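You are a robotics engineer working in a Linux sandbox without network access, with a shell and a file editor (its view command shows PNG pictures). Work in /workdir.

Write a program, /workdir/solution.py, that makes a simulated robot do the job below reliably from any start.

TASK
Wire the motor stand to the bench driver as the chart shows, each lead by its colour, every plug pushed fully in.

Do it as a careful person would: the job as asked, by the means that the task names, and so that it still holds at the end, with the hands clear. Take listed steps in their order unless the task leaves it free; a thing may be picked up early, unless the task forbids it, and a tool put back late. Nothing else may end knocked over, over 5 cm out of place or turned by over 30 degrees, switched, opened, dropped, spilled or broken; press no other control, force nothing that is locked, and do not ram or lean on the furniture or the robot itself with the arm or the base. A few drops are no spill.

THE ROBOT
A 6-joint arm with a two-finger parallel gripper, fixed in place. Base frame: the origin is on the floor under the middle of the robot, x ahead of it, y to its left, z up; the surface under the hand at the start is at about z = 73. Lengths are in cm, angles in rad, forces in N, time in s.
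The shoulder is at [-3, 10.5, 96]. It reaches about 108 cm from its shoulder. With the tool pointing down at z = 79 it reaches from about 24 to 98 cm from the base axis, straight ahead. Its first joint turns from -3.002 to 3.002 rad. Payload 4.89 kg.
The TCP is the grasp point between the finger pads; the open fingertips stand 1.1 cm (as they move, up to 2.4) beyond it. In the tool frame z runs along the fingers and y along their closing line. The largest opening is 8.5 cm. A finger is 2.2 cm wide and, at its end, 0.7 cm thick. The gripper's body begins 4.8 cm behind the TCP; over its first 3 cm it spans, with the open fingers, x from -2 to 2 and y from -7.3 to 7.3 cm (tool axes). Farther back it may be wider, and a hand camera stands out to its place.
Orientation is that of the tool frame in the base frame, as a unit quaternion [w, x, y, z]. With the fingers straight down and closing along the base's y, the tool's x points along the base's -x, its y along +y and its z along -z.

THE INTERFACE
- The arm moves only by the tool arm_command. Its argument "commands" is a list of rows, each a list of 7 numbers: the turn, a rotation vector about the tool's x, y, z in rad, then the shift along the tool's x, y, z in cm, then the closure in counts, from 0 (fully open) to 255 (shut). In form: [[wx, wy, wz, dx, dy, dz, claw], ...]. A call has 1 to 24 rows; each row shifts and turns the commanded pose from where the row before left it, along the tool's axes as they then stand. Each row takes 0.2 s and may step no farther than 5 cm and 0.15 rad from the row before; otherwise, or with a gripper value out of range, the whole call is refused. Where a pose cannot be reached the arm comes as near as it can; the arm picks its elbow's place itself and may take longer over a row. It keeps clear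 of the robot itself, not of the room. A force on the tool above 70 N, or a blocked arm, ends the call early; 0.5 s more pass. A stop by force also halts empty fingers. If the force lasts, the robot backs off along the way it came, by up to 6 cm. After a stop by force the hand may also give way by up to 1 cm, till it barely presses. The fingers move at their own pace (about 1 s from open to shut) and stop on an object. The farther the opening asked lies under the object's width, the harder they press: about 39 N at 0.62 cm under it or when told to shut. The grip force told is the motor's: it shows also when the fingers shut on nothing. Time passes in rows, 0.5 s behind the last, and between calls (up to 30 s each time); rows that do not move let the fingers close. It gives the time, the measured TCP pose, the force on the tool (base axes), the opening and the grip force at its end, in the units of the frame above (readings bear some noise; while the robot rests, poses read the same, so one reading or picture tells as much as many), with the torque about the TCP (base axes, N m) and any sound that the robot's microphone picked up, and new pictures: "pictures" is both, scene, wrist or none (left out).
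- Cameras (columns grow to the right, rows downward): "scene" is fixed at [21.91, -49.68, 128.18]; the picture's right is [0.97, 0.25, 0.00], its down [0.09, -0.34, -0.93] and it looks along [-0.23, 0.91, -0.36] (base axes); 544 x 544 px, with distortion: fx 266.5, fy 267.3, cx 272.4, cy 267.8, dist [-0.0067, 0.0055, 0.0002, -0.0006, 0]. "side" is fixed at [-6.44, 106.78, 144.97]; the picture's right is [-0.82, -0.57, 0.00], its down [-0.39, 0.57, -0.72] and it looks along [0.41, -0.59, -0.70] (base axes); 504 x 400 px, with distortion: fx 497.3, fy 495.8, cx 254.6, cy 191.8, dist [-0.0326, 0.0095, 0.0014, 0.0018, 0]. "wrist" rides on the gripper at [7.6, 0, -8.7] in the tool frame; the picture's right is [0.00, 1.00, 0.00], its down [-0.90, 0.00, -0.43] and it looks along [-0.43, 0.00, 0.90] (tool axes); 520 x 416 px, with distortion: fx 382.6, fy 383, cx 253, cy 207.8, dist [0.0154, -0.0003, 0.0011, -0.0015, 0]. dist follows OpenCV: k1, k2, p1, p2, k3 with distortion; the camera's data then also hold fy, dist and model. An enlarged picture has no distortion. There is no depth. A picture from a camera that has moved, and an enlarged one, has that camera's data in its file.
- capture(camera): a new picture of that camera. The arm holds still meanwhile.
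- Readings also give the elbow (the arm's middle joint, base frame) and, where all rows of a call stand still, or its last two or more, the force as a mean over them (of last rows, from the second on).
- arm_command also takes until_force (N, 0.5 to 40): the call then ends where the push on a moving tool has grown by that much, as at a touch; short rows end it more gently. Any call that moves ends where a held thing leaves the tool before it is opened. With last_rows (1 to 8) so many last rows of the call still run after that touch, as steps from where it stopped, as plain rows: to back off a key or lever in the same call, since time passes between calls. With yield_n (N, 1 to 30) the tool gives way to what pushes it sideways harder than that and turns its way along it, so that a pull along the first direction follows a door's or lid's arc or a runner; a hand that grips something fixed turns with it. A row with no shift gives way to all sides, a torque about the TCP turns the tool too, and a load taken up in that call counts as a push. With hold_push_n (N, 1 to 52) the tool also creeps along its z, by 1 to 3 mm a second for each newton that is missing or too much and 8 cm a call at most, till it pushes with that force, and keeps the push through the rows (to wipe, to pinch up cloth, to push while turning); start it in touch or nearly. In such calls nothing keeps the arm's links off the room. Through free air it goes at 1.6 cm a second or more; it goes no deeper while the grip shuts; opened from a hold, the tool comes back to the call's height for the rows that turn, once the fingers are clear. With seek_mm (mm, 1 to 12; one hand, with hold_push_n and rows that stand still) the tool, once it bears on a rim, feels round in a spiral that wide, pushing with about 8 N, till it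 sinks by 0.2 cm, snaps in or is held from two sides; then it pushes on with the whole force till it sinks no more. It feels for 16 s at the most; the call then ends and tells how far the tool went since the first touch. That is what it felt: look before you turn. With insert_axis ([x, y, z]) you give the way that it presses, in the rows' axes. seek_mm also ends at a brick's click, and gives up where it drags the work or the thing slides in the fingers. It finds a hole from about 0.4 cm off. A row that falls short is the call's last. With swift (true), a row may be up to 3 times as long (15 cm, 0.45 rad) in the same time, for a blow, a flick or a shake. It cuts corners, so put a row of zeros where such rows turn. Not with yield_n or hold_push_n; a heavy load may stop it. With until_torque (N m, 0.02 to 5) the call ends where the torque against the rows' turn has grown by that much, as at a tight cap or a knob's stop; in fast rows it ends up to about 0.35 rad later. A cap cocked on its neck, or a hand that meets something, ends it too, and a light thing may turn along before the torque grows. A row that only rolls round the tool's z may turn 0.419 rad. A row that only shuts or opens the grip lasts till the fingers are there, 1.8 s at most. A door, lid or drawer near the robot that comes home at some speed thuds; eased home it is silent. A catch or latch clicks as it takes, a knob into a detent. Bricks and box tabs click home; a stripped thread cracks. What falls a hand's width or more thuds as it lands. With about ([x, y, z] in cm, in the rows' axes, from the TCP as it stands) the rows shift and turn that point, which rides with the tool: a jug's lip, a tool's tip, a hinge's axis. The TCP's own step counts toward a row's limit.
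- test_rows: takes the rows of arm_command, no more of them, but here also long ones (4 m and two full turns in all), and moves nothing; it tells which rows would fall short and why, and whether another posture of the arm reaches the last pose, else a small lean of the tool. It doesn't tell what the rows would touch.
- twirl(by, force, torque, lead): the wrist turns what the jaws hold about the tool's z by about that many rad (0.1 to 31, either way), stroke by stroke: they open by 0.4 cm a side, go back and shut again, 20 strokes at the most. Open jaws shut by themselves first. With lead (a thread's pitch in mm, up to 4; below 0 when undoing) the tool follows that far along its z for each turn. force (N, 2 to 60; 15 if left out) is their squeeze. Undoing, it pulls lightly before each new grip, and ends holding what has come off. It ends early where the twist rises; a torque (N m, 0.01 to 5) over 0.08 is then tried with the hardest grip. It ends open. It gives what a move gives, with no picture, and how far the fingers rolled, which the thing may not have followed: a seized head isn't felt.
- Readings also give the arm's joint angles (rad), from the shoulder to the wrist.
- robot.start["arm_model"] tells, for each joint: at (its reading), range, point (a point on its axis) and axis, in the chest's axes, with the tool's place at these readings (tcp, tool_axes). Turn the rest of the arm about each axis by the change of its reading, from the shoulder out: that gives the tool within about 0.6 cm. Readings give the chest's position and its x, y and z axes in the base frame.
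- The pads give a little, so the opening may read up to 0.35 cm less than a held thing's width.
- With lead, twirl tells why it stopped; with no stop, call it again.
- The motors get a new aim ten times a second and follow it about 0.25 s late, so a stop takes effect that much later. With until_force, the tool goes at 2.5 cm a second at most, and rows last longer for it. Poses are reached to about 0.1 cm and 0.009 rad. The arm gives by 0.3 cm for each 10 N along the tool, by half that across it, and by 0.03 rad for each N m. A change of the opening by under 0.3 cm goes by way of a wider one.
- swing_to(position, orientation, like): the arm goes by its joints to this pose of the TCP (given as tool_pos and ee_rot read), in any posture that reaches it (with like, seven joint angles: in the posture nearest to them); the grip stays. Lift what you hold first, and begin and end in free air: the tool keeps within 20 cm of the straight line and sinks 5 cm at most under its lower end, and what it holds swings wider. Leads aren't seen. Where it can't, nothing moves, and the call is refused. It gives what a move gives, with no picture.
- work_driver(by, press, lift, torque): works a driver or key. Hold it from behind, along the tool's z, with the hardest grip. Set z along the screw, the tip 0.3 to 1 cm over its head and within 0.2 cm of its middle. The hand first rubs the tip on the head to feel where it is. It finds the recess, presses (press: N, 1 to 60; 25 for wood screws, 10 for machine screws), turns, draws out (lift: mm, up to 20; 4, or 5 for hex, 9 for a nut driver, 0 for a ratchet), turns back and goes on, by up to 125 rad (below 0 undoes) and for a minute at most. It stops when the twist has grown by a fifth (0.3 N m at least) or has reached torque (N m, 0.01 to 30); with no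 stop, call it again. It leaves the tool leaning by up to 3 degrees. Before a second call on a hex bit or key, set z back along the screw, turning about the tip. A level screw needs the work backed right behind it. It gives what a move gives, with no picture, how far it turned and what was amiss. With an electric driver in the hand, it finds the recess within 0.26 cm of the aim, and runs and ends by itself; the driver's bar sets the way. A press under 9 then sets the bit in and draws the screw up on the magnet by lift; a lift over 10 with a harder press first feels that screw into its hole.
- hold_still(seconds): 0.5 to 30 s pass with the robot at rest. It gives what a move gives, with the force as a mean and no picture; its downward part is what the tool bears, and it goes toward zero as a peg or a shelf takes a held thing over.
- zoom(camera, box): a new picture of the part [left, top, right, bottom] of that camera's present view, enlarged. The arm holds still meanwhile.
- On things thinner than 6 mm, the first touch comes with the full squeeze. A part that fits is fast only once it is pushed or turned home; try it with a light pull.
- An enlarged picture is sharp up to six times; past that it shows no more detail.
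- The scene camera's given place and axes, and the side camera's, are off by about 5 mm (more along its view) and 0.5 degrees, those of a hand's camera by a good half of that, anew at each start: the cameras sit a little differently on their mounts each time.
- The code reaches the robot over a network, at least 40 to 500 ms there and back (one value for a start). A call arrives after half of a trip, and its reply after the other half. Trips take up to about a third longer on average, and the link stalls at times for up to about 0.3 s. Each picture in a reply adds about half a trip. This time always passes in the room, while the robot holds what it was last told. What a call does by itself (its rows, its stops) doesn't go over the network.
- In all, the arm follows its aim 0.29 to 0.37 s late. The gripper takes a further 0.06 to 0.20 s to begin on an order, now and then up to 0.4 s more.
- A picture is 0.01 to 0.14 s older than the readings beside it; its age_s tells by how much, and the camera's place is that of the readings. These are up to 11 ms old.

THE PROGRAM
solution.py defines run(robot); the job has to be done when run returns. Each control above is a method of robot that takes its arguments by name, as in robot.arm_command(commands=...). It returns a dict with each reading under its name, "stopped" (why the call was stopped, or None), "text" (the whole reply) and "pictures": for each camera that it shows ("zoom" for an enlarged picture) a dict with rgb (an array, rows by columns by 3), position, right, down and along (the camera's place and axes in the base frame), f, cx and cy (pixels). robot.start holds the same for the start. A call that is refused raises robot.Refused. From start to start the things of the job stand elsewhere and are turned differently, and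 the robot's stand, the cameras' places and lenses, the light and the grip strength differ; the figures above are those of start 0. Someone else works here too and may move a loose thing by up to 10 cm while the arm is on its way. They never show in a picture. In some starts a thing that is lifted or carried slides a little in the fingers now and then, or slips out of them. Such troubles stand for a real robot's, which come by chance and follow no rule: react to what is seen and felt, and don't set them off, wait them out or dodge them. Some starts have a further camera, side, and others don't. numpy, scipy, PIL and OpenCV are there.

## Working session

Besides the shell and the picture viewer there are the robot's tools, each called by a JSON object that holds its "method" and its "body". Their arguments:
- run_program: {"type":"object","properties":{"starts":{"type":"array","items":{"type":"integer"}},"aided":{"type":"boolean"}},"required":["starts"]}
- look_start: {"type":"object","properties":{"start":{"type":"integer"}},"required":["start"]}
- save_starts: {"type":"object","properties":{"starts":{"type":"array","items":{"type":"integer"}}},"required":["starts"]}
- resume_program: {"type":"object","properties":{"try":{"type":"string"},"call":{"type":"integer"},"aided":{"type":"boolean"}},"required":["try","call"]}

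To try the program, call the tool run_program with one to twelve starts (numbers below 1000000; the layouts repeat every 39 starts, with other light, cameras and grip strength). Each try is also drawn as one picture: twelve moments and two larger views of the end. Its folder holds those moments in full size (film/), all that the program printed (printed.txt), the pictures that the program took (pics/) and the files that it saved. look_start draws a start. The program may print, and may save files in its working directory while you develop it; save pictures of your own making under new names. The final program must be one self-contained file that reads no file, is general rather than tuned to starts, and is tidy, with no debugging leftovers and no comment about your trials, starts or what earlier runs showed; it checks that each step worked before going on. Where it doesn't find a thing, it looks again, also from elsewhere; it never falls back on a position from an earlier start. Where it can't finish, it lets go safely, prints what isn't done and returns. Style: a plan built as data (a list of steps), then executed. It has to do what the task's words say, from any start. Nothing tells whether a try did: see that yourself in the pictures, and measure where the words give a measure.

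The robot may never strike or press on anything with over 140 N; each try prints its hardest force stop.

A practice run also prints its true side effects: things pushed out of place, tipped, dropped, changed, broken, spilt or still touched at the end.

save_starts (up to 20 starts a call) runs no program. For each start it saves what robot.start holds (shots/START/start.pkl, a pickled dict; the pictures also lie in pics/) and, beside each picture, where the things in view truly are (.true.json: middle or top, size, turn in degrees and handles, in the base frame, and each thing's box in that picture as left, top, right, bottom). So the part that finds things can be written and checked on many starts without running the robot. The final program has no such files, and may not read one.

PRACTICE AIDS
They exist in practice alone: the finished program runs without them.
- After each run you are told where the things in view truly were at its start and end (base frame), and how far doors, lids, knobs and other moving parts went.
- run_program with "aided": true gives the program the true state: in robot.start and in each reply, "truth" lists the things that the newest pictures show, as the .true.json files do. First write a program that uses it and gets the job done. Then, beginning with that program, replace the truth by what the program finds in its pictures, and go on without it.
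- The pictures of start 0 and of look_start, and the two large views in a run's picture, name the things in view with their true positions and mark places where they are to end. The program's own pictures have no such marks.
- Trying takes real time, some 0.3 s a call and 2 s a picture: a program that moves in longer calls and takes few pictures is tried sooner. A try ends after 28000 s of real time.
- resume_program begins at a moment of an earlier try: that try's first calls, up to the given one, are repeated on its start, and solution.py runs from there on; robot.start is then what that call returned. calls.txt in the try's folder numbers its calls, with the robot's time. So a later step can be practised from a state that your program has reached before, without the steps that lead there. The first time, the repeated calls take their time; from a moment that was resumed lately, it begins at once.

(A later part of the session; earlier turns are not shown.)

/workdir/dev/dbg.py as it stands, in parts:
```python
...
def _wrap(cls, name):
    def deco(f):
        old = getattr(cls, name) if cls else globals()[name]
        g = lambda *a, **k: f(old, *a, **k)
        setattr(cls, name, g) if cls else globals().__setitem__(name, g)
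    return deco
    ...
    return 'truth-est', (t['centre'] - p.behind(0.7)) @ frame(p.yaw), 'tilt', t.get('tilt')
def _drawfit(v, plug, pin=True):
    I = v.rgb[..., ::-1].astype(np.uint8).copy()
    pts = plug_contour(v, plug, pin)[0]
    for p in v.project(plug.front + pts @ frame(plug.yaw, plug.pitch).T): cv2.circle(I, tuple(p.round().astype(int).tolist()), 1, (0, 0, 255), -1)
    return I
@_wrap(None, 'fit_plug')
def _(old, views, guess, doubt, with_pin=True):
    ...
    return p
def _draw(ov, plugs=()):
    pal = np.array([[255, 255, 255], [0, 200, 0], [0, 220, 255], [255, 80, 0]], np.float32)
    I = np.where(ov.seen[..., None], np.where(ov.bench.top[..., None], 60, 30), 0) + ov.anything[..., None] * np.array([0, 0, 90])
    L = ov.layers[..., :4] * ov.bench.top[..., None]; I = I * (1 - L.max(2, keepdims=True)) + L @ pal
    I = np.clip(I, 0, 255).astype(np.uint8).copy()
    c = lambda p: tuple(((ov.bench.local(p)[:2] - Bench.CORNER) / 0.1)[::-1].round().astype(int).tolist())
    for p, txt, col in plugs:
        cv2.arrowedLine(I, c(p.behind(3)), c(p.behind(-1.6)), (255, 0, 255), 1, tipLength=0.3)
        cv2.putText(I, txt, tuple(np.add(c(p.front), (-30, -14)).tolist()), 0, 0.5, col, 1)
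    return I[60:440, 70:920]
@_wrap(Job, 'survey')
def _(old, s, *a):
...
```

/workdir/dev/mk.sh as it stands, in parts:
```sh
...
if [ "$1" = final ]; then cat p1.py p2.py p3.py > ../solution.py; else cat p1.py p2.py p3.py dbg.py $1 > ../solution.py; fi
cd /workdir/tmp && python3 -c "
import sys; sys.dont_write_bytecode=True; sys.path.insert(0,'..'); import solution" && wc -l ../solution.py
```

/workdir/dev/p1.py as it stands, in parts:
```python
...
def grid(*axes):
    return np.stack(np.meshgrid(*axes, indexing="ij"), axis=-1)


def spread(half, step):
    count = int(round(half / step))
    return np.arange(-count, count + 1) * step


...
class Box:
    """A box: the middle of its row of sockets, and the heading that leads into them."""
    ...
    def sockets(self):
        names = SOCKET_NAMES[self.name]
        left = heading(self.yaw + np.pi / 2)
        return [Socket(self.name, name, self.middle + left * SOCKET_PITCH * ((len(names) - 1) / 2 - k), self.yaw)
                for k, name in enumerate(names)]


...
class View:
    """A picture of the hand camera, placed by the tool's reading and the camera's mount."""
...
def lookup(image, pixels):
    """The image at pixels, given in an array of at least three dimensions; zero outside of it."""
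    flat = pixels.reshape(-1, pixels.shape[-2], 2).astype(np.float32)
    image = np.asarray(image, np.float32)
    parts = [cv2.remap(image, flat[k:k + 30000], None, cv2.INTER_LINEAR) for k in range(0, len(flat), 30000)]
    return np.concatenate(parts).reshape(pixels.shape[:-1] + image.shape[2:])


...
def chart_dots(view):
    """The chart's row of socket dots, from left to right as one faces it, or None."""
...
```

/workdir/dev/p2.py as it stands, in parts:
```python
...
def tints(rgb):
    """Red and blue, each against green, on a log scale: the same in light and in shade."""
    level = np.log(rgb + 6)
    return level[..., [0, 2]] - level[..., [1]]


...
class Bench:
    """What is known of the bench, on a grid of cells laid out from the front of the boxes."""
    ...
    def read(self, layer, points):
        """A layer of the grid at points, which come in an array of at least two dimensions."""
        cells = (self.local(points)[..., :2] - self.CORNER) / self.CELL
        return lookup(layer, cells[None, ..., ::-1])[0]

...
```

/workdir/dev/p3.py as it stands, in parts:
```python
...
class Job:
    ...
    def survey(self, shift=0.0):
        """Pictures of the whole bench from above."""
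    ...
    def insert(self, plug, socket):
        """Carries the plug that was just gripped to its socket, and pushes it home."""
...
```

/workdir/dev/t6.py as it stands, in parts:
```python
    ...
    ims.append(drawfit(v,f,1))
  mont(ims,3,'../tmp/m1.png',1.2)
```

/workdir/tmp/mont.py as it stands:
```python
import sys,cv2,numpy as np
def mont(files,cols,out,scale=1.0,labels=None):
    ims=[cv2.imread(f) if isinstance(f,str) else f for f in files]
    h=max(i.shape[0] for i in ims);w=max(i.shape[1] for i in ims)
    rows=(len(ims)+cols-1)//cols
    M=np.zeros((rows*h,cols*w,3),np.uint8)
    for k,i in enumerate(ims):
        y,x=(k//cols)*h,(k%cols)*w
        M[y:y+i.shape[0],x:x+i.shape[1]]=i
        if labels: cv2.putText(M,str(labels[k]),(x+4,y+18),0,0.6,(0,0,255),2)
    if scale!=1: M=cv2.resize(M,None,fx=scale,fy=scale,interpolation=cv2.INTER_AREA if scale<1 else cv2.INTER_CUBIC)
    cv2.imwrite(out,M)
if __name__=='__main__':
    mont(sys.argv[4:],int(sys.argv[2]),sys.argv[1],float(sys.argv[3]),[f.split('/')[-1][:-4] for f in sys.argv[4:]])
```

{"method": "run_program", "body": {"starts": [0,1,2,7,9,12,16,20,24,29,30,36], "aided": true}}

```text
start 0: the program ran to its end; ended at 47 s after 25 calls; force stops 0; side effects: none; picture: runs/013_start0/film.png
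truly, at the start (base frame, cm): green lead middle [30.3, 62.0, 73.5]; green plug middle [28.8, 81.4, 73.6], turned -167.0 degrees; green plug middle [33.9, 43.1, 73.6], turned 25.0 degrees; grey lead middle [38.6, 53.2, 73.3]; grey plug middle [36.6, 72.8, 73.6], turned -22.0 degrees; grey plug middle [40.6, 33.6, 73.6], turned -112.0 degrees; yellow lead middle [29.1, 54.3, 73.3]; yellow plug middle [30.0, 73.6, 73.8], turned -167.0 degrees; yellow plug middle [30.1, 35.3, 73.6], turned 19.0 degrees; blue lead middle [25.1, 51.6, 73.3]; blue plug middle [25.0, 71.4, 73.6], turned -31.0 degrees; blue plug middle [25.3, 31.8, 73.6], turned -97.0 degrees; dead battery middle [37.1, 14.0, 74.4], turned -82.0 degrees; wiring chart middle [63.6, 55.4, 86.3], turned -90.0 degrees
truly, at the end (base frame, cm): green lead middle [30.3, 62.0, 73.5]; green plug middle [28.8, 81.4, 73.6], turned -167.0 degrees; green plug middle [33.9, 43.1, 73.6], turned 25.0 degrees; grey lead middle [38.6, 53.2, 73.3]; grey plug middle [36.6, 72.8, 73.6], turned -22.0 degrees; grey plug middle [40.6, 33.6, 73.6], turned -112.0 degrees; yellow lead middle [29.1, 54.3, 73.3]; yellow plug middle [30.0, 73.6, 73.8], turned -167.0 degrees; yellow plug middle [30.1, 35.3, 73.6], turned 19.0 degrees; blue lead middle [25.1, 51.6, 73.3]; blue plug middle [25.0, 71.4, 73.6], turned -31.0 degrees; blue plug middle [25.3, 31.8, 73.6], turned -97.0 degrees; dead battery middle [37.1, 14.0, 74.4], turned -82.0 degrees; wiring chart middle [63.6, 55.4, 86.3], turned -90.0 degrees; white dome middle [42.1, -1.0, 83.6], turned -90.0 degrees; ball robot middle [42.1, -1.0, 79.0], turned -90.0 degrees
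truly, parts that move: brown spares box right back ear turns from 90 (shut) to 0 (open) degrees: 0 at the start, 0 to 0 on the way, 0 at the end; brown spares box right lid wing turns from 90 (shut) to 0 (open) degrees: 0 at the start, 0 to 0 on the way, 0 at the end

start 1: the program ran to its end; ended at 47 s after 25 calls; force stops 0; side effects: none; picture: runs/013_start1/film.png
truly, at the start (base frame, cm): green lead middle [42.1, 60.5, 73.3]; green plug middle [43.0, 80.3, 73.6], turned -155.0 degrees; green plug middle [41.2, 40.7, 73.6], turned -137.0 degrees; grey lead middle [36.4, 57.3, 73.3]; grey plug middle [36.6, 77.0, 73.6], turned -28.0 degrees; grey plug middle [36.3, 37.6, 73.6], turned -118.0 degrees; yellow lead middle [31.7, 50.0, 73.3]; yellow plug middle [28.3, 69.5, 73.6], turned -80.0 degrees; yellow plug middle [35.1, 30.5, 73.6], turned -116.0 degrees; blue lead middle [25.1, 51.8, 73.3]; blue plug middle [22.7, 71.4, 73.6], turned -12.0 degrees; blue plug middle [27.5, 32.1, 73.6], turned -121.0 degrees; dead battery middle [37.1, 14.0, 74.4], turned -82.0 degrees
truly, at the end (base frame, cm): green lead middle [42.1, 60.5, 73.3]; green plug middle [43.0, 80.3, 73.6], turned -155.0 degrees; green plug middle [41.2, 40.7, 73.6], turned -137.0 degrees; grey lead middle [36.4, 57.3, 73.3]; grey plug middle [36.6, 77.0, 73.6], turned -28.0 degrees; grey plug middle [36.3, 37.6, 73.6], turned -118.0 degrees; yellow lead middle [31.7, 50.0, 73.3]; yellow plug middle [28.3, 69.5, 73.6], turned -80.0 degrees; yellow plug middle [35.1, 30.5, 73.6], turned -116.0 degrees; blue lead middle [25.1, 51.8, 73.3]; blue plug middle [22.7, 71.4, 73.6], turned -12.0 degrees; blue plug middle [27.5, 32.1, 73.6], turned -121.0 degrees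; dead battery middle [37.1, 14.0, 74.4], turned -82.0 degrees; wiring chart middle [64.5, 56.5, 86.3], turned -90.0 degrees
truly, parts that move: brown spares box right back ear turns from 90 (shut) to 0 (open) degrees: 0 at the start, 0 to 0 on the way, 0 at the end; brown spares box right lid wing turns from 90 (shut) to 0 (open) degrees: 0 at the start, 0 to 0 on the way, 0 at the end

start 2: the program ran to its end; ended at 50 s after 25 calls; force stops 0; side effects: none; picture: runs/013_start2/film.png
truly, at the start (base frame, cm): green lead middle [45.0, 50.7, 73.3]; green plug middle [44.6, 70.5, 73.6], turned -159.0 degrees; green plug middle [45.3, 30.9, 73.6], turned -136.0 degrees; grey lead middle [43.2, 44.1, 73.3]; grey plug middle [46.3, 63.5, 73.6], turned 84.0 degrees; grey plug middle [40.2, 24.6, 73.6], turned -40.0 degrees; yellow lead middle [33.4, 56.2, 73.3]; yellow plug middle [33.9, 76.0, 73.6], turned -92.0 degrees; yellow plug middle [32.9, 36.4, 73.6], turned -127.0 degrees; blue lead middle [29.0, 46.5, 73.3]; blue plug middle [27.9, 66.3, 73.6], turned -16.0 degrees; blue plug middle [30.2, 26.7, 73.6], turned -124.0 degrees; dead battery middle [42.1, 9.0, 74.4], turned -82.0 degrees; white dome middle [47.1, -6.0, 83.6], turned -90.0 degrees; ball robot middle [47.1, -6.0, 79.0], turned -90.0 degrees
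truly, at the end (base frame, cm): green lead middle [45.0, 50.7, 73.3]; green plug middle [44.6, 70.5, 73.6], turned -159.0 degrees; green plug middle [45.3, 30.9, 73.6], turned -136.0 degrees; grey lead middle [43.2, 44.1, 73.3]; grey plug middle [46.3, 63.5, 73.6], turned 84.0 degrees; grey plug middle [40.2, 24.6, 73.6], turned -40.0 degrees; yellow lead middle [33.4, 56.2, 73.3]; yellow plug middle [33.9, 76.0, 73.6], turned -92.0 degrees; yellow plug middle [32.9, 36.4, 73.6], turned -127.0 degrees; blue lead middle [29.0, 46.5, 73.3]; blue plug middle [27.9, 66.3, 73.6], turned -16.0 degrees; blue plug middle [30.2, 26.7, 73.6], turned -124.0 degrees; dead battery middle [42.1, 9.0, 74.4], turned -82.0 degrees; white dome middle [47.1, -6.0, 83.6], turned -90.0 degrees; ball robot middle [47.1, -6.0, 79.0], turned -90.0 degrees; wiring chart middle [69.5, 51.5, 86.3], turned -90.0 degrees
truly, parts that move: brown spares box right back ear turns from 90 (shut) to 0 (open) degrees: 0 at the start, 0 to 0 on the way, 0 at the end; brown spares box right lid wing turns from 90 (shut) to 0 (open) degrees: 0 at the start, 0 to 0 on the way, 0 at the end

start 7: the program ran to its end; ended at 47 s after 25 calls; force stops 0; side effects: none; picture: runs/013_start7/film.png
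truly, at the start (base frame, cm): green lead middle [38.4, 46.0, 73.4]; green plug middle [39.2, 65.7, 73.6], turned 147.0 degrees; green plug middle [37.6, 26.3, 73.6], turned 4.0 degrees; grey lead middle [38.4, 55.2, 73.3]; grey plug middle [35.4, 74.6, 73.6], turned 22.0 degrees; grey plug middle [41.0, 35.8, 73.6], turned 168.0 degrees; yellow lead middle [36.0, 39.0, 73.3]; yellow plug middle [36.0, 58.9, 73.6], turned -149.0 degrees; yellow plug middle [36.5, 19.2, 73.6], turned -107.0 degrees; blue lead middle [28.9, 39.5, 73.3]; blue plug middle [27.4, 59.2, 73.6], turned -15.0 degrees; blue plug middle [30.4, 19.8, 73.6], turned -123.0 degrees
truly, at the end (base frame, cm): green lead middle [38.4, 46.0, 73.4]; green plug middle [39.2, 65.7, 73.6], turned 147.0 degrees; green plug middle [37.6, 26.3, 73.6], turned 4.0 degrees; grey lead middle [38.4, 55.2, 73.3]; grey plug middle [35.4, 74.6, 73.6], turned 22.0 degrees; grey plug middle [41.0, 35.8, 73.6], turned 168.0 degrees; yellow lead middle [36.0, 39.0, 73.3]; yellow plug middle [36.0, 58.9, 73.6], turned -149.0 degrees; yellow plug middle [36.5, 19.2, 73.6], turned -107.0 degrees; blue lead middle [28.9, 39.5, 73.3]; blue plug middle [27.4, 59.2, 73.6], turned -15.0 degrees; blue plug middle [30.4, 19.8, 73.6], turned -123.0 degrees; wiring chart middle [64.5, 51.5, 86.3], turned -90.0 degrees; dead battery middle [37.1, 9.0, 74.4], turned -82.0 degrees; white dome middle [42.1, -6.0, 83.6], turned -90.0 degrees; ball robot middle [42.1, -6.0, 79.0], turned -90.0 degrees
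truly, parts that move: brown spares box right back ear turns from 90 (shut) to 0 (open) degrees: 0 at the start, 0 to 0 on the way, 0 at the end; brown spares box right lid wing turns from 90 (shut) to 0 (open) degrees: 0 at the start, 0 to 0 on the way, 0 at the end

start 9: the program ran to its end; ended at 52 s after 25 calls; force stops 0; side effects: none; picture: runs/013_start9/film.png
truly, at the start (base frame, cm): green lead middle [41.5, 65.4, 73.3]; green plug middle [43.2, 85.1, 73.6], turned -158.0 degrees; green plug middle [39.8, 45.7, 73.6], turned -139.0 degrees; grey lead middle [35.8, 63.0, 73.3]; grey plug middle [38.0, 82.6, 73.6], turned -34.0 degrees; grey plug middle [33.6, 43.5, 73.6], turned -124.0 degrees; yellow lead middle [30.9, 53.7, 73.3]; yellow plug middle [31.4, 73.5, 73.6], turned -92.0 degrees; yellow plug middle [30.4, 33.9, 73.6], turned -127.0 degrees; blue lead middle [26.5, 62.8, 73.3]; blue plug middle [27.3, 82.6, 73.6], turned -21.0 degrees; blue plug middle [25.6, 43.0, 73.6], turned -130.0 degrees; dead battery middle [37.1, 19.0, 74.4], turned -82.0 degrees
truly, at the end (base frame, cm): green lead middle [41.5, 65.4, 73.3]; green plug middle [43.2, 85.1, 73.6], turned -158.0 degrees; green plug middle [39.8, 45.7, 73.6], turned -139.0 degrees; grey lead middle [35.8, 63.0, 73.3]; grey plug middle [38.0, 82.6, 73.6], turned -34.0 degrees; grey plug middle [33.6, 43.5, 73.6], turned -124.0 degrees; yellow lead middle [30.9, 53.7, 73.3]; yellow plug middle [31.4, 73.5, 73.6], turned -92.0 degrees; yellow plug middle [30.4, 33.9, 73.6], turned -127.0 degrees; blue lead middle [26.5, 62.8, 73.3]; blue plug middle [27.3, 82.6, 73.6], turned -21.0 degrees; blue plug middle [25.6, 43.0, 73.6], turned -130.0 degrees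; dead battery middle [37.1, 19.0, 74.4], turned -82.0 degrees; wiring chart middle [64.2, 60.7, 86.3], turned -89.0 degrees; white dome middle [42.1, 4.0, 83.6], turned -90.0 degrees; ball robot middle [42.1, 4.0, 79.0], turned -90.0 degrees
truly, parts that move: brown spares box right back ear turns from 90 (shut) to 0 (open) degrees: 0 at the start, 0 to 0 on the way, 0 at the end; brown spares box right lid wing turns from 90 (shut) to 0 (open) degrees: 0 at the start, 0 to 0 on the way, 0 at the end

start 12: the program ran to its end; ended at 53 s after 25 calls; force stops 0; side effects: none; picture: runs/013_start12/film.png
truly, at the start (base frame, cm): green lead middle [51.1, 60.8, 73.3]; green plug middle [49.8, 80.6, 73.6], turned -149.0 degrees; green plug middle [52.5, 41.1, 73.6], turned -131.0 degrees; grey lead middle [43.7, 50.3, 73.3]; grey plug middle [44.8, 69.9, 73.6], turned -31.0 degrees; grey plug middle [42.5, 30.6, 73.6], turned -121.0 degrees; yellow lead middle [39.4, 51.9, 73.3]; yellow plug middle [39.6, 71.7, 73.6], turned -91.0 degrees; yellow plug middle [39.2, 32.1, 73.6], turned -126.0 degrees; blue lead middle [34.9, 59.0, 73.3]; blue plug middle [34.6, 78.8, 73.6], turned -18.0 degrees; blue plug middle [35.2, 39.2, 73.6], turned -127.0 degrees; dead battery middle [47.1, 14.0, 74.4], turned -82.0 degrees; white dome middle [52.1, -1.0, 83.6], turned -90.0 degrees; ball robot middle [52.1, -1.0, 79.0], turned -90.0 degrees
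truly, at the end (base frame, cm): green lead middle [51.1, 60.8, 73.3]; green plug middle [49.8, 80.6, 73.6], turned -149.0 degrees; green plug middle [52.5, 41.1, 73.6], turned -131.0 degrees; grey lead middle [43.7, 50.3, 73.3]; grey plug middle [44.8, 69.9, 73.6], turned -31.0 degrees; grey plug middle [42.5, 30.6, 73.6], turned -121.0 degrees; yellow lead middle [39.4, 51.9, 73.3]; yellow plug middle [39.6, 71.7, 73.6], turned -91.0 degrees; yellow plug middle [39.2, 32.1, 73.6], turned -126.0 degrees; blue lead middle [34.9, 59.0, 73.3]; blue plug middle [34.6, 78.8, 73.6], turned -18.0 degrees; blue plug middle [35.2, 39.2, 73.6], turned -127.0 degrees; dead battery middle [47.1, 14.0, 74.4], turned -82.0 degrees; white dome middle [52.1, -1.0, 83.6], turned -90.0 degrees; ball robot middle [52.1, -1.0, 79.0], turned -90.0 degrees; wiring chart middle [74.5, 56.5, 86.3], turned -90.0 degrees
truly, parts that move: brown spares box right back ear turns from 90 (shut) to 0 (open) degrees: 0 at the start, 0 to 0 on the way, 0 at the end; brown spares box right lid wing turns from 90 (shut) to 0 (open) degrees: 0 at the start, 0 to 0 on the way, 0 at the end

start 16: the program ran to its end; ended at 53 s after 25 calls; force stops 0; side effects: none; picture: runs/013_start16/film.png
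truly, at the start (base frame, cm): green lead middle [43.1, 52.2, 73.3]; green plug middle [41.1, 71.8, 73.6], turned -147.0 degrees; green plug middle [45.2, 32.5, 73.6], turned -128.0 degrees; grey lead middle [32.9, 61.0, 73.3]; grey plug middle [30.6, 80.6, 73.6], turned -21.0 degrees; grey plug middle [35.1, 41.4, 73.6], turned -111.0 degrees; yellow lead middle [30.7, 46.6, 73.3]; yellow plug middle [27.2, 66.1, 73.6], turned -80.0 degrees; yellow plug middle [34.2, 27.2, 73.6], turned -115.0 degrees; blue lead middle [27.0, 54.7, 73.3]; blue plug middle [25.7, 74.4, 73.6], turned -15.0 degrees; blue plug middle [28.3, 34.9, 73.6], turned -124.0 degrees
truly, at the end (base frame, cm): green lead middle [43.1, 52.2, 73.3]; green plug middle [41.1, 71.8, 73.6], turned -147.0 degrees; green plug middle [45.2, 32.5, 73.6], turned -128.0 degrees; grey lead middle [32.9, 61.0, 73.3]; grey plug middle [30.6, 80.6, 73.6], turned -21.0 degrees; grey plug middle [35.1, 41.4, 73.6], turned -111.0 degrees; yellow lead middle [30.7, 46.6, 73.3]; yellow plug middle [27.2, 66.1, 73.6], turned -80.0 degrees; yellow plug middle [34.2, 27.2, 73.6], turned -115.0 degrees; blue lead middle [27.0, 54.7, 73.3]; blue plug middle [25.7, 74.4, 73.6], turned -15.0 degrees; blue plug middle [28.3, 34.9, 73.6], turned -124.0 degrees; dead battery middle [37.1, 14.0, 74.4], turned -82.0 degrees; wiring chart middle [64.5, 56.5, 86.3], turned -90.0 degrees; white dome middle [42.1, -1.0, 83.6], turned -90.0 degrees
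truly, parts that move: brown spares box right back ear turns from 90 (shut) to 0 (open) degrees: 0 at the start, 0 to 0 on the way, 0 at the end; brown spares box right lid wing turns from 90 (shut) to 0 (open) degrees: 0 at the start, 0 to 0 on the way, 0 at the end

start 20: the program ran to its end; ended at 49 s after 25 calls; force stops 0; side effects: none; picture: runs/013_start20/film.png
truly, at the start (base frame, cm): green lead middle [49.4, 50.2, 73.3]; green plug middle [49.4, 70.0, 73.6], turned -174.0 degrees; green plug middle [49.4, 30.4, 73.6], turned 174.0 degrees; grey lead middle [48.8, 49.6, 73.5]; grey plug middle [43.4, 68.4, 73.6], turned 103.0 degrees; grey plug middle [53.3, 30.7, 73.6], turned -163.0 degrees; yellow lead middle [45.8, 62.3, 73.3]; yellow plug middle [50.8, 81.4, 73.6], turned 140.0 degrees; yellow plug middle [40.6, 43.2, 73.6], turned 140.0 degrees; blue lead middle [34.8, 52.9, 73.3]; blue plug middle [36.9, 72.6, 73.6], turned -25.0 degrees; blue plug middle [32.7, 33.2, 73.6], turned -134.0 degrees; wiring chart middle [74.1, 57.0, 86.3], turned -88.0 degrees
truly, at the end (base frame, cm): green lead middle [49.4, 50.2, 73.3]; green plug middle [49.4, 70.0, 73.6], turned -174.0 degrees; green plug middle [49.4, 30.4, 73.6], turned 174.0 degrees; grey lead middle [48.8, 49.6, 73.5]; grey plug middle [43.4, 68.4, 73.6], turned 103.0 degrees; grey plug middle [53.3, 30.7, 73.6], turned -163.0 degrees; yellow lead middle [45.8, 62.3, 73.3]; yellow plug middle [50.8, 81.4, 73.6], turned 140.0 degrees; yellow plug middle [40.6, 43.2, 73.6], turned 140.0 degrees; blue lead middle [34.8, 52.9, 73.3]; blue plug middle [36.9, 72.6, 73.6], turned -25.0 degrees; blue plug middle [32.7, 33.2, 73.6], turned -134.0 degrees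; dead battery middle [47.1, 14.0, 74.4], turned -82.0 degrees; wiring chart middle [74.1, 57.0, 86.3], turned -88.0 degrees; ball robot leaflet middle [74.0, -1.0, 86.3], turned -90.0 degrees
truly, parts that move: brown spares box right back ear turns from 90 (shut) to 0 (open) degrees: 0 at the start, 0 to 0 on the way, 0 at the end

start 24: the program crashed; ended at 29 s after 13 calls; force stops 0; side effects: none; picture: runs/013_start24/film.png
truly, at the start (base frame, cm): green lead middle [34.7, 56.8, 73.5]; green plug middle [37.4, 76.2, 73.6], turned -20.0 degrees; green plug middle [37.1, 37.4, 73.6], turned -167.0 degrees; grey lead middle [32.4, 61.9, 73.3]; grey plug middle [30.6, 81.5, 73.6], turned -37.0 degrees; grey plug middle [34.2, 42.3, 73.6], turned -101.0 degrees; yellow lead middle [30.0, 55.0, 73.3]; yellow plug middle [28.9, 74.8, 73.6], turned -121.0 degrees; yellow plug middle [31.0, 35.3, 73.6], turned -134.0 degrees; blue lead middle [37.9, 49.0, 73.3]; blue plug middle [40.3, 68.5, 73.6], turned 5.0 degrees; blue plug middle [34.6, 29.4, 73.6], turned -17.0 degrees; dead battery middle [37.1, 14.0, 74.4], turned -82.0 degrees; white dome middle [42.1, -1.0, 83.6], turned -90.0 degrees
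truly, at the end (base frame, cm): green lead middle [34.7, 56.8, 73.5]; green plug middle [37.4, 76.2, 73.6], turned -20.0 degrees; green plug middle [37.1, 37.4, 73.6], turned -167.0 degrees; grey lead middle [32.4, 61.9, 73.3]; grey plug middle [30.6, 81.5, 73.6], turned -37.0 degrees; grey plug middle [34.2, 42.3, 73.6], turned -101.0 degrees; yellow lead middle [30.0, 55.0, 73.3]; yellow plug middle [28.9, 74.8, 73.6], turned -121.0 degrees; yellow plug middle [31.0, 35.3, 73.6], turned -134.0 degrees; blue lead middle [37.9, 49.0, 73.3]; blue plug middle [40.3, 68.5, 73.6], turned 5.0 degrees; blue plug middle [34.6, 29.4, 73.6], turned -17.0 degrees; wiring chart middle [64.4, 56.5, 86.3], turned -90.0 degrees
truly, parts that move: brown spares box right back ear turns from 90 (shut) to 0 (open) degrees: 0 at the start, 0 to 0 on the way, 0 at the end
Traceback (most recent call last):
  File "solution.py", line 1222, in run
    job=Job(robot); job.find_sockets(0); job.read_wiring(0); job.hand.grip(ASTRIDE)
                                         ~~~~~~~~~~~~~~~^^^
  File "solution.py", line 860, in read_wiring
    raise Trouble("the chart cannot be read")
<run_path>.Trouble: the chart cannot be read

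start 29: the program ran to its end; ended at 58 s after 25 calls; force stops 0; side effects: none; picture: runs/013_start29/film.png
truly, at the start (base frame, cm): green lead middle [44.8, 46.9, 73.5]; green plug middle [43.0, 66.2, 73.6], turned -159.0 degrees; green plug middle [39.8, 28.2, 73.6], turned 10.0 degrees; grey lead middle [47.7, 42.3, 73.3]; grey plug middle [46.5, 62.0, 73.6], turned -86.0 degrees; grey plug middle [50.2, 22.7, 73.6], turned -71.0 degrees; yellow lead middle [44.1, 32.4, 73.3]; yellow plug middle [39.8, 51.6, 73.6], turned -3.0 degrees; yellow plug middle [48.0, 13.0, 73.6], turned 170.0 degrees; blue lead middle [29.0, 47.5, 73.3]; blue plug middle [27.7, 67.3, 73.6], turned -15.0 degrees; blue plug middle [30.3, 27.7, 73.6], turned -124.0 degrees; ball robot leaflet middle [69.0, -11.0, 86.3], turned -90.0 degrees; white dome middle [47.1, -11.0, 83.6], turned -90.0 degrees; ball robot middle [47.1, -11.0, 79.0], turned -90.0 degrees; dead battery middle [42.1, 4.0, 74.4], turned -82.0 degrees
truly, at the end (base frame, cm): green lead middle [44.8, 46.9, 73.5]; green plug middle [43.0, 66.2, 73.6], turned -159.0 degrees; green plug middle [39.8, 28.2, 73.6], turned 10.0 degrees; grey lead middle [47.7, 42.3, 73.3]; grey plug middle [46.5, 62.0, 73.6], turned -86.0 degrees; grey plug middle [50.2, 22.7, 73.6], turned -71.0 degrees; yellow lead middle [44.1, 32.4, 73.3]; yellow plug middle [39.8, 51.6, 73.6], turned -3.0 degrees; yellow plug middle [48.0, 13.0, 73.6], turned 170.0 degrees; blue lead middle [29.0, 47.5, 73.3]; blue plug middle [27.7, 67.3, 73.6], turned -15.0 degrees; blue plug middle [30.3, 27.7, 73.6], turned -124.0 degrees; dead battery middle [42.1, 4.0, 74.4], turned -82.0 degrees; wiring chart middle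 [69.5, 46.5, 86.3], turned -90.0 degrees; white dome middle [47.1, -11.0, 83.6], turned -90.0 degrees; ball robot middle [47.1, -11.0, 79.0], turned -90.0 degrees
truly, parts that move: brown spares box right lid wing turns from 90 (shut) to 0 (open) degrees: 0 at the start, 0 to 0 on the way, 0 at the end

start 30: the program ran to its end; ended at 46 s after 25 calls; force stops 0; side effects: none; picture: runs/013_start30/film.png
truly, at the start (base frame, cm): green lead middle [40.9, 60.0, 73.4]; green plug middle [42.7, 79.2, 73.6], turned -167.0 degrees; green plug middle [31.4, 43.4, 74.5], turned -69.0 degrees; grey lead middle [32.1, 67.5, 73.4]; grey plug middle [33.8, 87.0, 73.6], turned -10.0 degrees; grey plug middle [35.1, 48.5, 73.6], turned 117.0 degrees; yellow lead middle [32.2, 51.7, 72.9]; yellow plug middle [21.8, 61.3, 65.1], turned 151.0 degrees; yellow plug middle [40.6, 34.7, 73.6], turned -60.0 degrees; blue lead middle [29.8, 60.4, 73.3]; blue plug middle [27.9, 80.1, 73.6], turned -23.0 degrees; blue plug middle [32.0, 40.7, 73.6], turned -105.0 degrees
truly, at the end (base frame, cm): green lead middle [40.9, 60.0, 73.4]; green plug middle [42.7, 79.2, 73.6], turned -167.0 degrees; green plug middle [31.4, 43.4, 74.5], turned -69.0 degrees; grey lead middle [32.1, 67.5, 73.4]; grey plug middle [33.8, 87.0, 73.6], turned -10.0 degrees; grey plug middle [35.1, 48.5, 73.6], turned 117.0 degrees; yellow lead middle [32.2, 51.7, 72.9]; yellow plug middle [21.8, 61.3, 65.1], turned 151.0 degrees; yellow plug middle [40.6, 34.7, 73.6], turned -60.0 degrees; blue lead middle [29.8, 60.4, 73.3]; blue plug middle [27.9, 80.1, 73.6], turned -23.0 degrees; blue plug middle [32.0, 40.7, 73.6], turned -105.0 degrees; dead battery middle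 [42.1, 19.0, 74.4], turned -82.0 degrees; wiring chart middle [69.5, 61.5, 86.3], turned -90.0 degrees
truly, parts that move: brown spares box right back ear turns from 90 (shut) to 0 (open) degrees: 0 at the start, 0 to 0 on the way, 0 at the end; brown spares box right side turns from 90 (shut) to 0 (open) degrees: 0 at the start, 0 to 0 on the way, 0 at the end

start 36: the program ran to its end; ended at 50 s after 25 calls; force stops 0; side effects: none; picture: runs/013_start36/film.png
truly, at the start (base frame, cm): green lead middle [48.5, 64.6, 73.5]; green plug middle [49.9, 83.9, 73.6], turned 169.0 degrees; green plug middle [55.6, 47.2, 73.6], turned 129.0 degrees; grey lead middle [49.6, 57.6, 73.5]; grey plug middle [46.2, 76.8, 73.6], turned 174.0 degrees; grey plug middle [57.7, 39.8, 73.6], turned 26.0 degrees; yellow lead middle [51.1, 56.0, 73.3]; yellow plug middle [52.2, 75.5, 73.6], turned -1.0 degrees; yellow plug middle [48.8, 36.5, 73.6], turned -8.0 degrees; blue lead middle [34.0, 68.1, 73.3]; blue plug middle [32.7, 87.9, 73.6], turned -15.0 degrees; blue plug middle [35.2, 48.4, 73.6], turned -124.0 degrees; white dome middle [52.1, 9.0, 83.6], turned -90.0 degrees; dead battery middle [47.1, 24.0, 74.4], turned -82.0 degrees; ball robot middle [52.1, 9.0, 79.0], turned -90.0 degrees; ball robot leaflet middle [74.0, 9.0, 86.3], turned -90.0 degrees
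truly, at the end (base frame, cm): green lead middle [48.5, 64.6, 73.5]; green plug middle [49.9, 83.9, 73.6], turned 169.0 degrees; green plug middle [55.6, 47.2, 73.6], turned 129.0 degrees; grey lead middle [49.6, 57.6, 73.5]; grey plug middle [46.2, 76.8, 73.6], turned 174.0 degrees; grey plug middle [57.7, 39.8, 73.6], turned 26.0 degrees; yellow lead middle [51.1, 56.0, 73.3]; yellow plug middle [52.2, 75.5, 73.6], turned -1.0 degrees; yellow plug middle [48.8, 36.5, 73.6], turned -8.0 degrees; blue lead middle [34.0, 68.1, 73.3]; blue plug middle [32.7, 87.9, 73.6], turned -15.0 degrees; blue plug middle [35.2, 48.4, 73.6], turned -124.0 degrees; dead battery middle [47.1, 24.0, 74.4], turned -82.0 degrees; wiring chart middle [74.5, 66.5, 86.3], turned -90.0 degrees; white dome middle [52.1, 9.0, 83.6], turned -90.0 degrees; ball robot middle [52.1, 9.0, 79.0], turned -90.0 degrees
truly, parts that move: brown spares box right back ear turns from 90 (shut) to 0 (open) degrees: 0 at the start, 0 to 0 on the way, 0 at the end
```

```bash
cd /workdir/dev; wc -l p1.py p2.py p3.py; for d in ../runs/013_*; do sed -n 2p $d/log.txt; done; cat > lib.py <<'EOF'
import sys,glob,gzip,pickle,time
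sys.path.insert(0,'/workdir/tmp')
from mont import mont
exec(''.join(open(f'/workdir/dev/p{k}.py').read() for k in (1,2,3)))
np.set_printoptions(precision=2,suppress=True,linewidth=170)
def unpack(d):
    v=View.__new__(View); v.__dict__.update(d); v.rgb=d['rgb'].astype(np.float32); return v
def load(f):
    D=pickle.load(gzip.open(f)); s=D['bench']; b=Bench([Box(*x) for x in s['boxes']])
    b.top=np.unpackbits(s['top']).reshape(Bench.SHAPE)>0; b.seated={b.sockets[k]:c for k,c in s['seated'].items()}
    D['bench']=b; D['views']=[unpack(v) for v in D['views']]; return D
src=open('/workdir/dev/dbg.py').read(); exec(src[src.index('def _drawfit'):src.index("@_wrap(None, 'fit_plug')")]); exec(src[src.index('def _draw(ov'):src.index("@_wrap(Job, 'survey')")])
bgr=lambda v: v.rgb[...,::-1].astype(np.uint8).copy()
EOF
cat > t7.py <<'EOF'
from lib import *
ims=[];lab=[]
for f in sorted(glob.glob('../runs/013_*/survey.pkz')):
    V=sorted(load(f)['views'],key=lambda v:v.position[1])+load(f.replace('survey','close'))['views']
    ims.append(np.hstack([bgr(v) for v in V]+[0*bgr(V[0])]*(4-len(V)))); lab.append(f[12:19])
ims.append(cv2.imread(sorted(glob.glob('../runs/013_start24/pics/*.png'))[-1])); lab.append('24')
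mont(ims,2,'../tmp/m1.png',0.47,lab)
EOF
python3 t7.py; ls ../runs/013_start24/pics
```

```text
  377 p1.py
  258 p2.py
  489 p3.py
 1124 total
[22|44] cal [  0.01  -3.11 -11.45] [-0.17 -0.18  0.61] [array([44.56, 67.06, 76.96]), array([44.54, 47.55, 76.94])] 0.059
[22|40] cal [ -0.03  -3.28 -11.22] [ 0.25  0.25 -0.02] [array([44.63, 66.91, 77.04]), array([44.63, 47.42, 77.08])] 0.075
[25|51] cal [  0.21  -3.02 -11.67] [-0.3  -0.03 -0.86] [array([54.56, 47.48, 77.05]), array([54.6 , 66.96, 77.04])] 0.031
[25|39] cal [ -0.1   -3.31 -10.5 ] [ 0.02 -0.17 -0.11] [array([44.56, 47.59, 77.02]), array([44.56, 67.09, 77.05])] 0.066
[25|50] cal [  0.03  -3.   -10.17] [-0.06  0.37 -0.56] [array([49.56, 42.55, 77.01]), array([49.53, 62.05, 77.  ])] 0.035
[23|44] cal [  0.2   -3.35 -11.31] [ 0.05 -0.14 -0.4 ] [array([54.56, 47.5 , 77.03]), array([54.54, 66.99, 77.01])] 0.053
[24|35] cal [ -0.06  -3.13 -11.52] [-0.04  0.58  0.25] [array([44.56, 47.54, 77.02]), array([44.57, 67.03, 77.01])] 0.068
[27|35] cal [  0.18  -3.29 -10.87] [0.46 0.33 0.  ] [array([49.61, 37.52, 76.99]), array([49.59, 57.02, 76.98])] 0.054
[21|43] cal [ -0.02  -3.16 -10.59] [-0.39 -0.22 -0.03] [array([49.57, 52.57, 76.99]), array([49.58, 72.05, 77.  ])] 0.079
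[23|33] cal [  0.09  -3.13 -10.56] [-0.26 -0.07  0.2 ] [array([54.57, 57.53, 76.99]), array([54.61, 77.01, 77.01])] 0.089
[23|50] cal [  0.23  -2.86 -11.06] [-0.14 -0.03  0.49] [array([44.57, 62.  , 76.97]), array([44.58, 42.51, 76.95])] 0.088
[23|35] cal [ -0.12  -3.24 -11.07] [-0.63  0.4   0.48] [array([44.58, 71.97, 76.99]), array([44.57, 52.48, 76.98])] 0.067
000_scene.json
000_scene.png
000_side.json
000_side.png
000_wrist.json
000_wrist.png
003_wrist.json
003_wrist.png
007_wrist.json
007_wrist.png
009_wrist.json
009_wrist.png
012_wrist.json
012_wrist.png
014_wrist.json
014_wrist.png
017_wrist.json
017_wrist.png
```

View /workdir/tmp/m1.png

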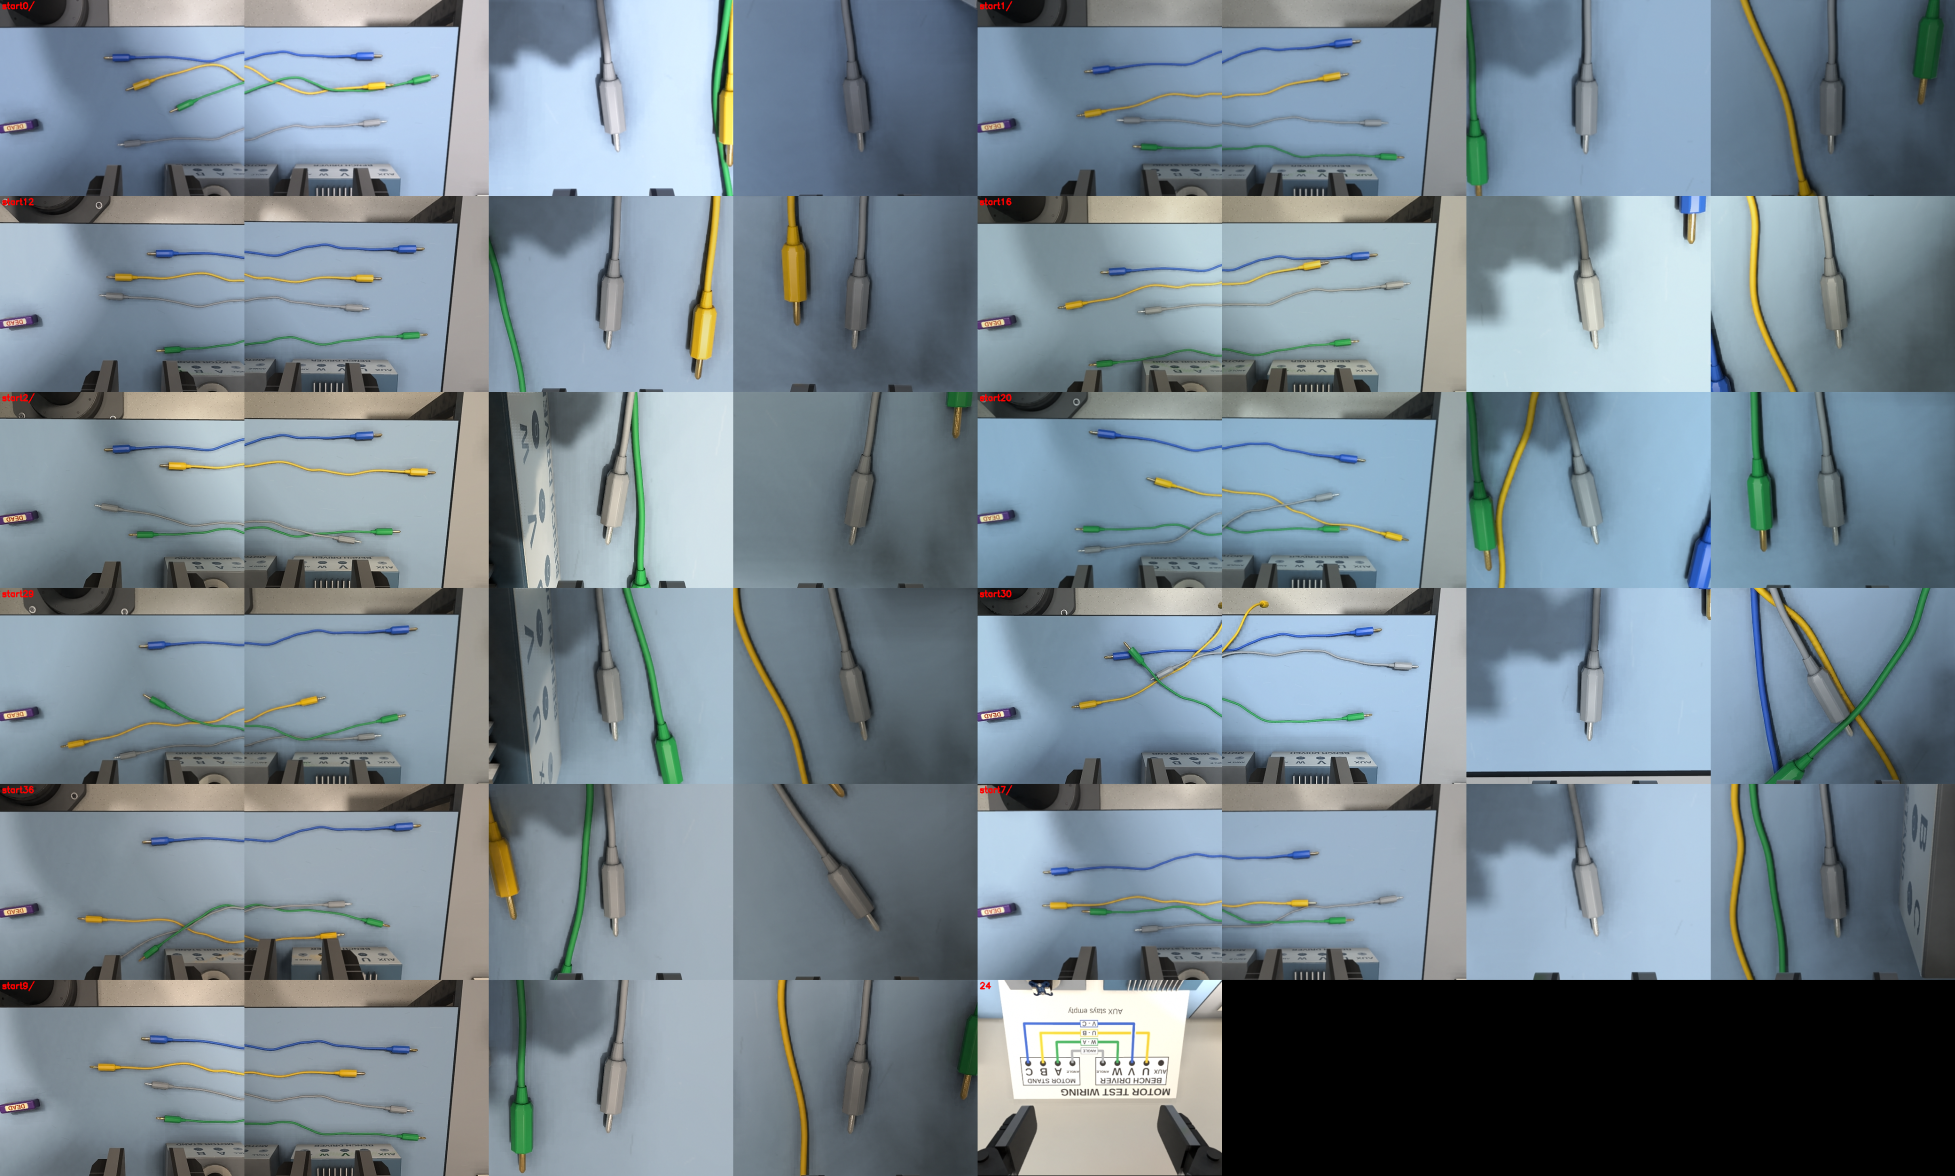

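```bash
cd /workdir/dev; ls ../runs/012_start0/pics | grep png | head -16 | tr '\n' ' '; ls ../runs/013_start0/pics | grep png | tr '\n' ' '; cat > t8.py <<'EOF'
from lib import *
import json
A=sorted(glob.glob('../runs/012_start0/pics/*.png'))[3:13]; B=sorted(glob.glob('../runs/013_start0/pics/*.png'))[3:13]
mont(A+B,10,'../tmp/m1.png',0.37)
f=sorted(glob.glob('../runs/013_start24/pics/*.png'))[-1]
class V: rgb=cv2.imread(f)[...,::-1].astype(np.float32)
d=chart_dots(V); print(d)
cv2.imwrite('../tmp/m2.png',cv2.resize(cv2.imread(f)[50:260,60:440],None,fx=2.5,fy=2.5,interpolation=cv2.INTER_CUBIC))
if d is not None:
    pitch=np.median(np.linalg.norm(np.diff(d,axis=0),axis=1)); right=(d[-1]-d[0])/np.linalg.norm(d[-1]-d[0]); below=np.array([-right[1],right[0]])
    offsets = grid(np.linspace(0.56, 0.66, 4), spread(0.3, 0.02)) * pitch
    for dot in d:
        p=lookup(V.rgb, dot + offsets[..., :1] * below + offsets[..., 1:] * right).mean(axis=0); print(p[np.argmax(p.min(1))],p[np.argmin(p.min(1))])
EOF
python3 t8.py
```

```text
000_scene.png 000_side.png 000_wrist.png 003_wrist.png 006_wrist.png 008_wrist.png 011_wrist.png 013_wrist.png 016_wrist.png 020_zoom.png 022_zoom.png 025_zoom.png 027_zoom.png 030_zoom.png 032_zoom.png 045_zoom.png 000_scene.png 000_side.png 000_wrist.png 003_wrist.png 006_wrist.png 008_wrist.png 011_wrist.png 013_wrist.png 016_wrist.png 020_zoom.png 022_zoom.png 023_wrist.png 024_zoom.png 027_zoom.png 031_zoom.png None
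```

View /workdir/tmp/m1.png

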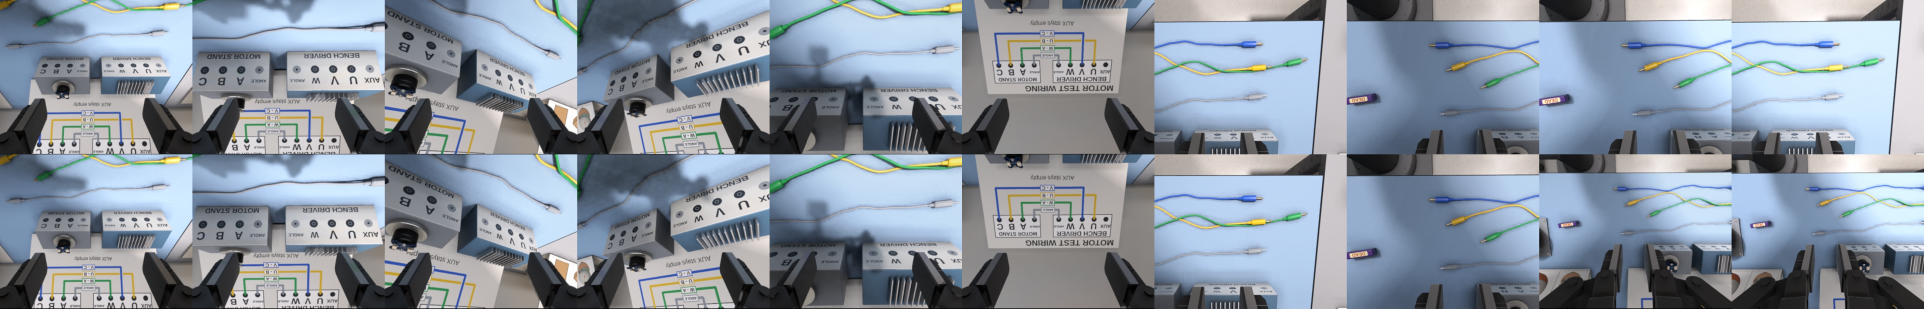

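View /workdir/tmp/m2.png

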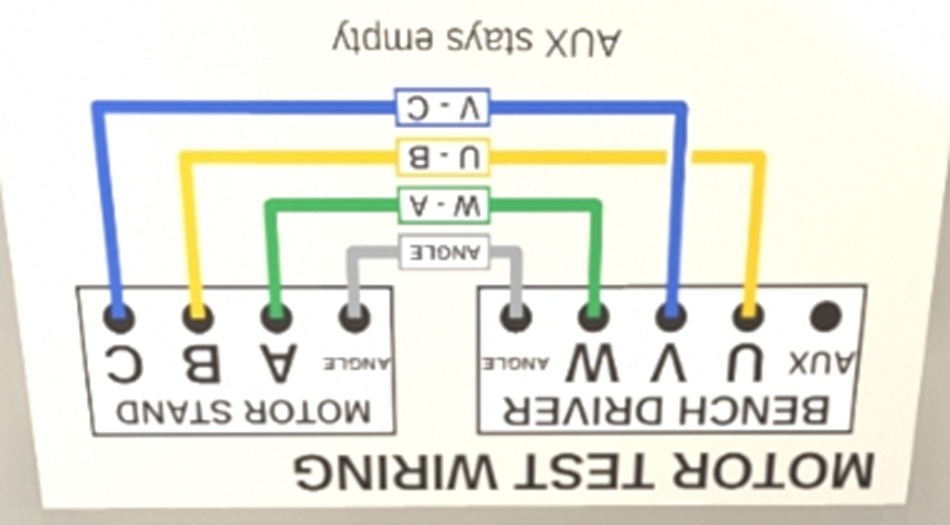

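```bash
cd /workdir/dev; cat > t9.py <<'EOF'
from lib import *
F=sorted(glob.glob('../runs/012_start0/pics/*.png'))
print([(f[-12:-9],int(cv2.imread(f).mean())) for f in F])
I=cv2.imread('../runs/012_start0/pics/027_zoom.png')[...,::-1].astype(np.float32)
for x,y0,y1 in((275,248,274),(200,255,275),(30,270,300)):
    print(x); print(I[y0:y1:1,x].astype(int).T)
import matplotlib; matplotlib.use('Agg'); import matplotlib.pyplot as plt
fig,ax=plt.subplots(3,4,figsize=(19,12))
for k,(f,sl) in enumerate([('027_zoom',np.s_[225:330,0:380]),('025_zoom',np.s_[60:330,120:520]),('030_zoom',np.s_[0:330,150:420]),(F[-8][-12:-4],np.s_[60:330,0:440])]):
    I=cv2.imread(f'../runs/012_start0/pics/{f}.png')[...,::-1].astype(np.float32); J=cv2.GaussianBlur(I,(0,0),0.6)[sl].reshape(-1,3); T=tints(J)
    ax[0,k].imshow(I[sl]/255)
    for j in(0,1): ax[1+j,k].scatter(J[:,1],T[:,j],c=J/255*0.8,s=2); ax[1+j,k].set_ylim(-0.35,0.35); ax[1+j,k].set_xlim(0,260); ax[1+j,k].grid()
plt.tight_layout(); plt.savefig('../tmp/m1.png',dpi=90)
EOF
python3 t9.py
```

```text
[('00_', 124), ('000', 138), ('00_', 150), ('03_', 150), ('06_', 156), ('08_', 144), ('11_', 131), ('13_', 139), ('16_', 131), ('020', 182), ('022', 134), ('025', 159), ('027', 206), ('030', 167), ('032', 177), ('045', 106), ('064', 188), ('086', 198), ('089', 212), ('091', 165), ('094', 158), ('096', 137), ('108', 84), ('123', 152), ('125', 159), ('127', 214), ('130', 158), ('132', 132), ('141', 88), ('158', 121), ('160', 157), ('163', 215), ('165', 173), ('167', 183), ('180', 102), ('196', 184), ('216', 173), ('218', 222), ('220', 164), ('223', 129), ('225', 110), ('237', 93), ('256', 132), ('258', 152), ('260', 201), ('262', 104), ('265', 112), ('277', 79), ('293', 149), ('295', 199), ('297', 151), ('299', 225), ('301', 196), ('312', 112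), ('328', 192), ('345', 194), ('347', 210), ('349', 156), ('352', 150), ('354', 198), ('356', 194), ('358', 192), ('362', 202), ('364', 160), ('367', 150), ('369', 208), ('371', 118), ('373', 145)]
275
[[184 179 176 175 171 161 167 196 208 205 212 224 230 227 225 226 215 188 166 156 149 161 173 182 190 195]
 [209 203 199 197 191 177 177 201 209 206 212 224 229 227 226 227 217 190 170 164 161 178 195 207 215 221]
 [239 234 229 227 219 202 195 213 220 216 222 233 238 235 234 236 227 201 182 178 182 205 225 237 245 250]]
200
[[211 211 210 209 205 201 198 194 190 188 189 184 179 206 217 191 173 190 194 194]
 [235 234 234 233 230 226 224 219 215 212 211 202 189 211 220 198 187 211 219 219]
 [255 255 255 255 255 253 252 248 246 243 241 227 209 225 233 214 209 238 249 249]]
30
[[174 175 174 173 173 174 172 171 171 170 169 169 170 166 164 162 159 155 152 151 144 142 158 167 154 134 136 146 148 147]
 [201 201 201 199 198 199 198 197 196 195 194 194 194 191 188 186 183 179 175 172 161 154 165 172 160 144 152 166 170 170]
 [233 234 233 232 232 231 230 229 229 229 228 227 227 224 221 219 216 211 206 200 184 171 178 184 174 163 176 193 199 201]]Traceback (most recent call last):
  File "/workdir/dev/t9.py", line 7, in <module>
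    import matplotlib; matplotlib.use('Agg'); import matplotlib.pyplot as plt
    ^^^^^^^^^^^^^^^^^
ModuleNotFoundError: No module named 'matplotlib'
```

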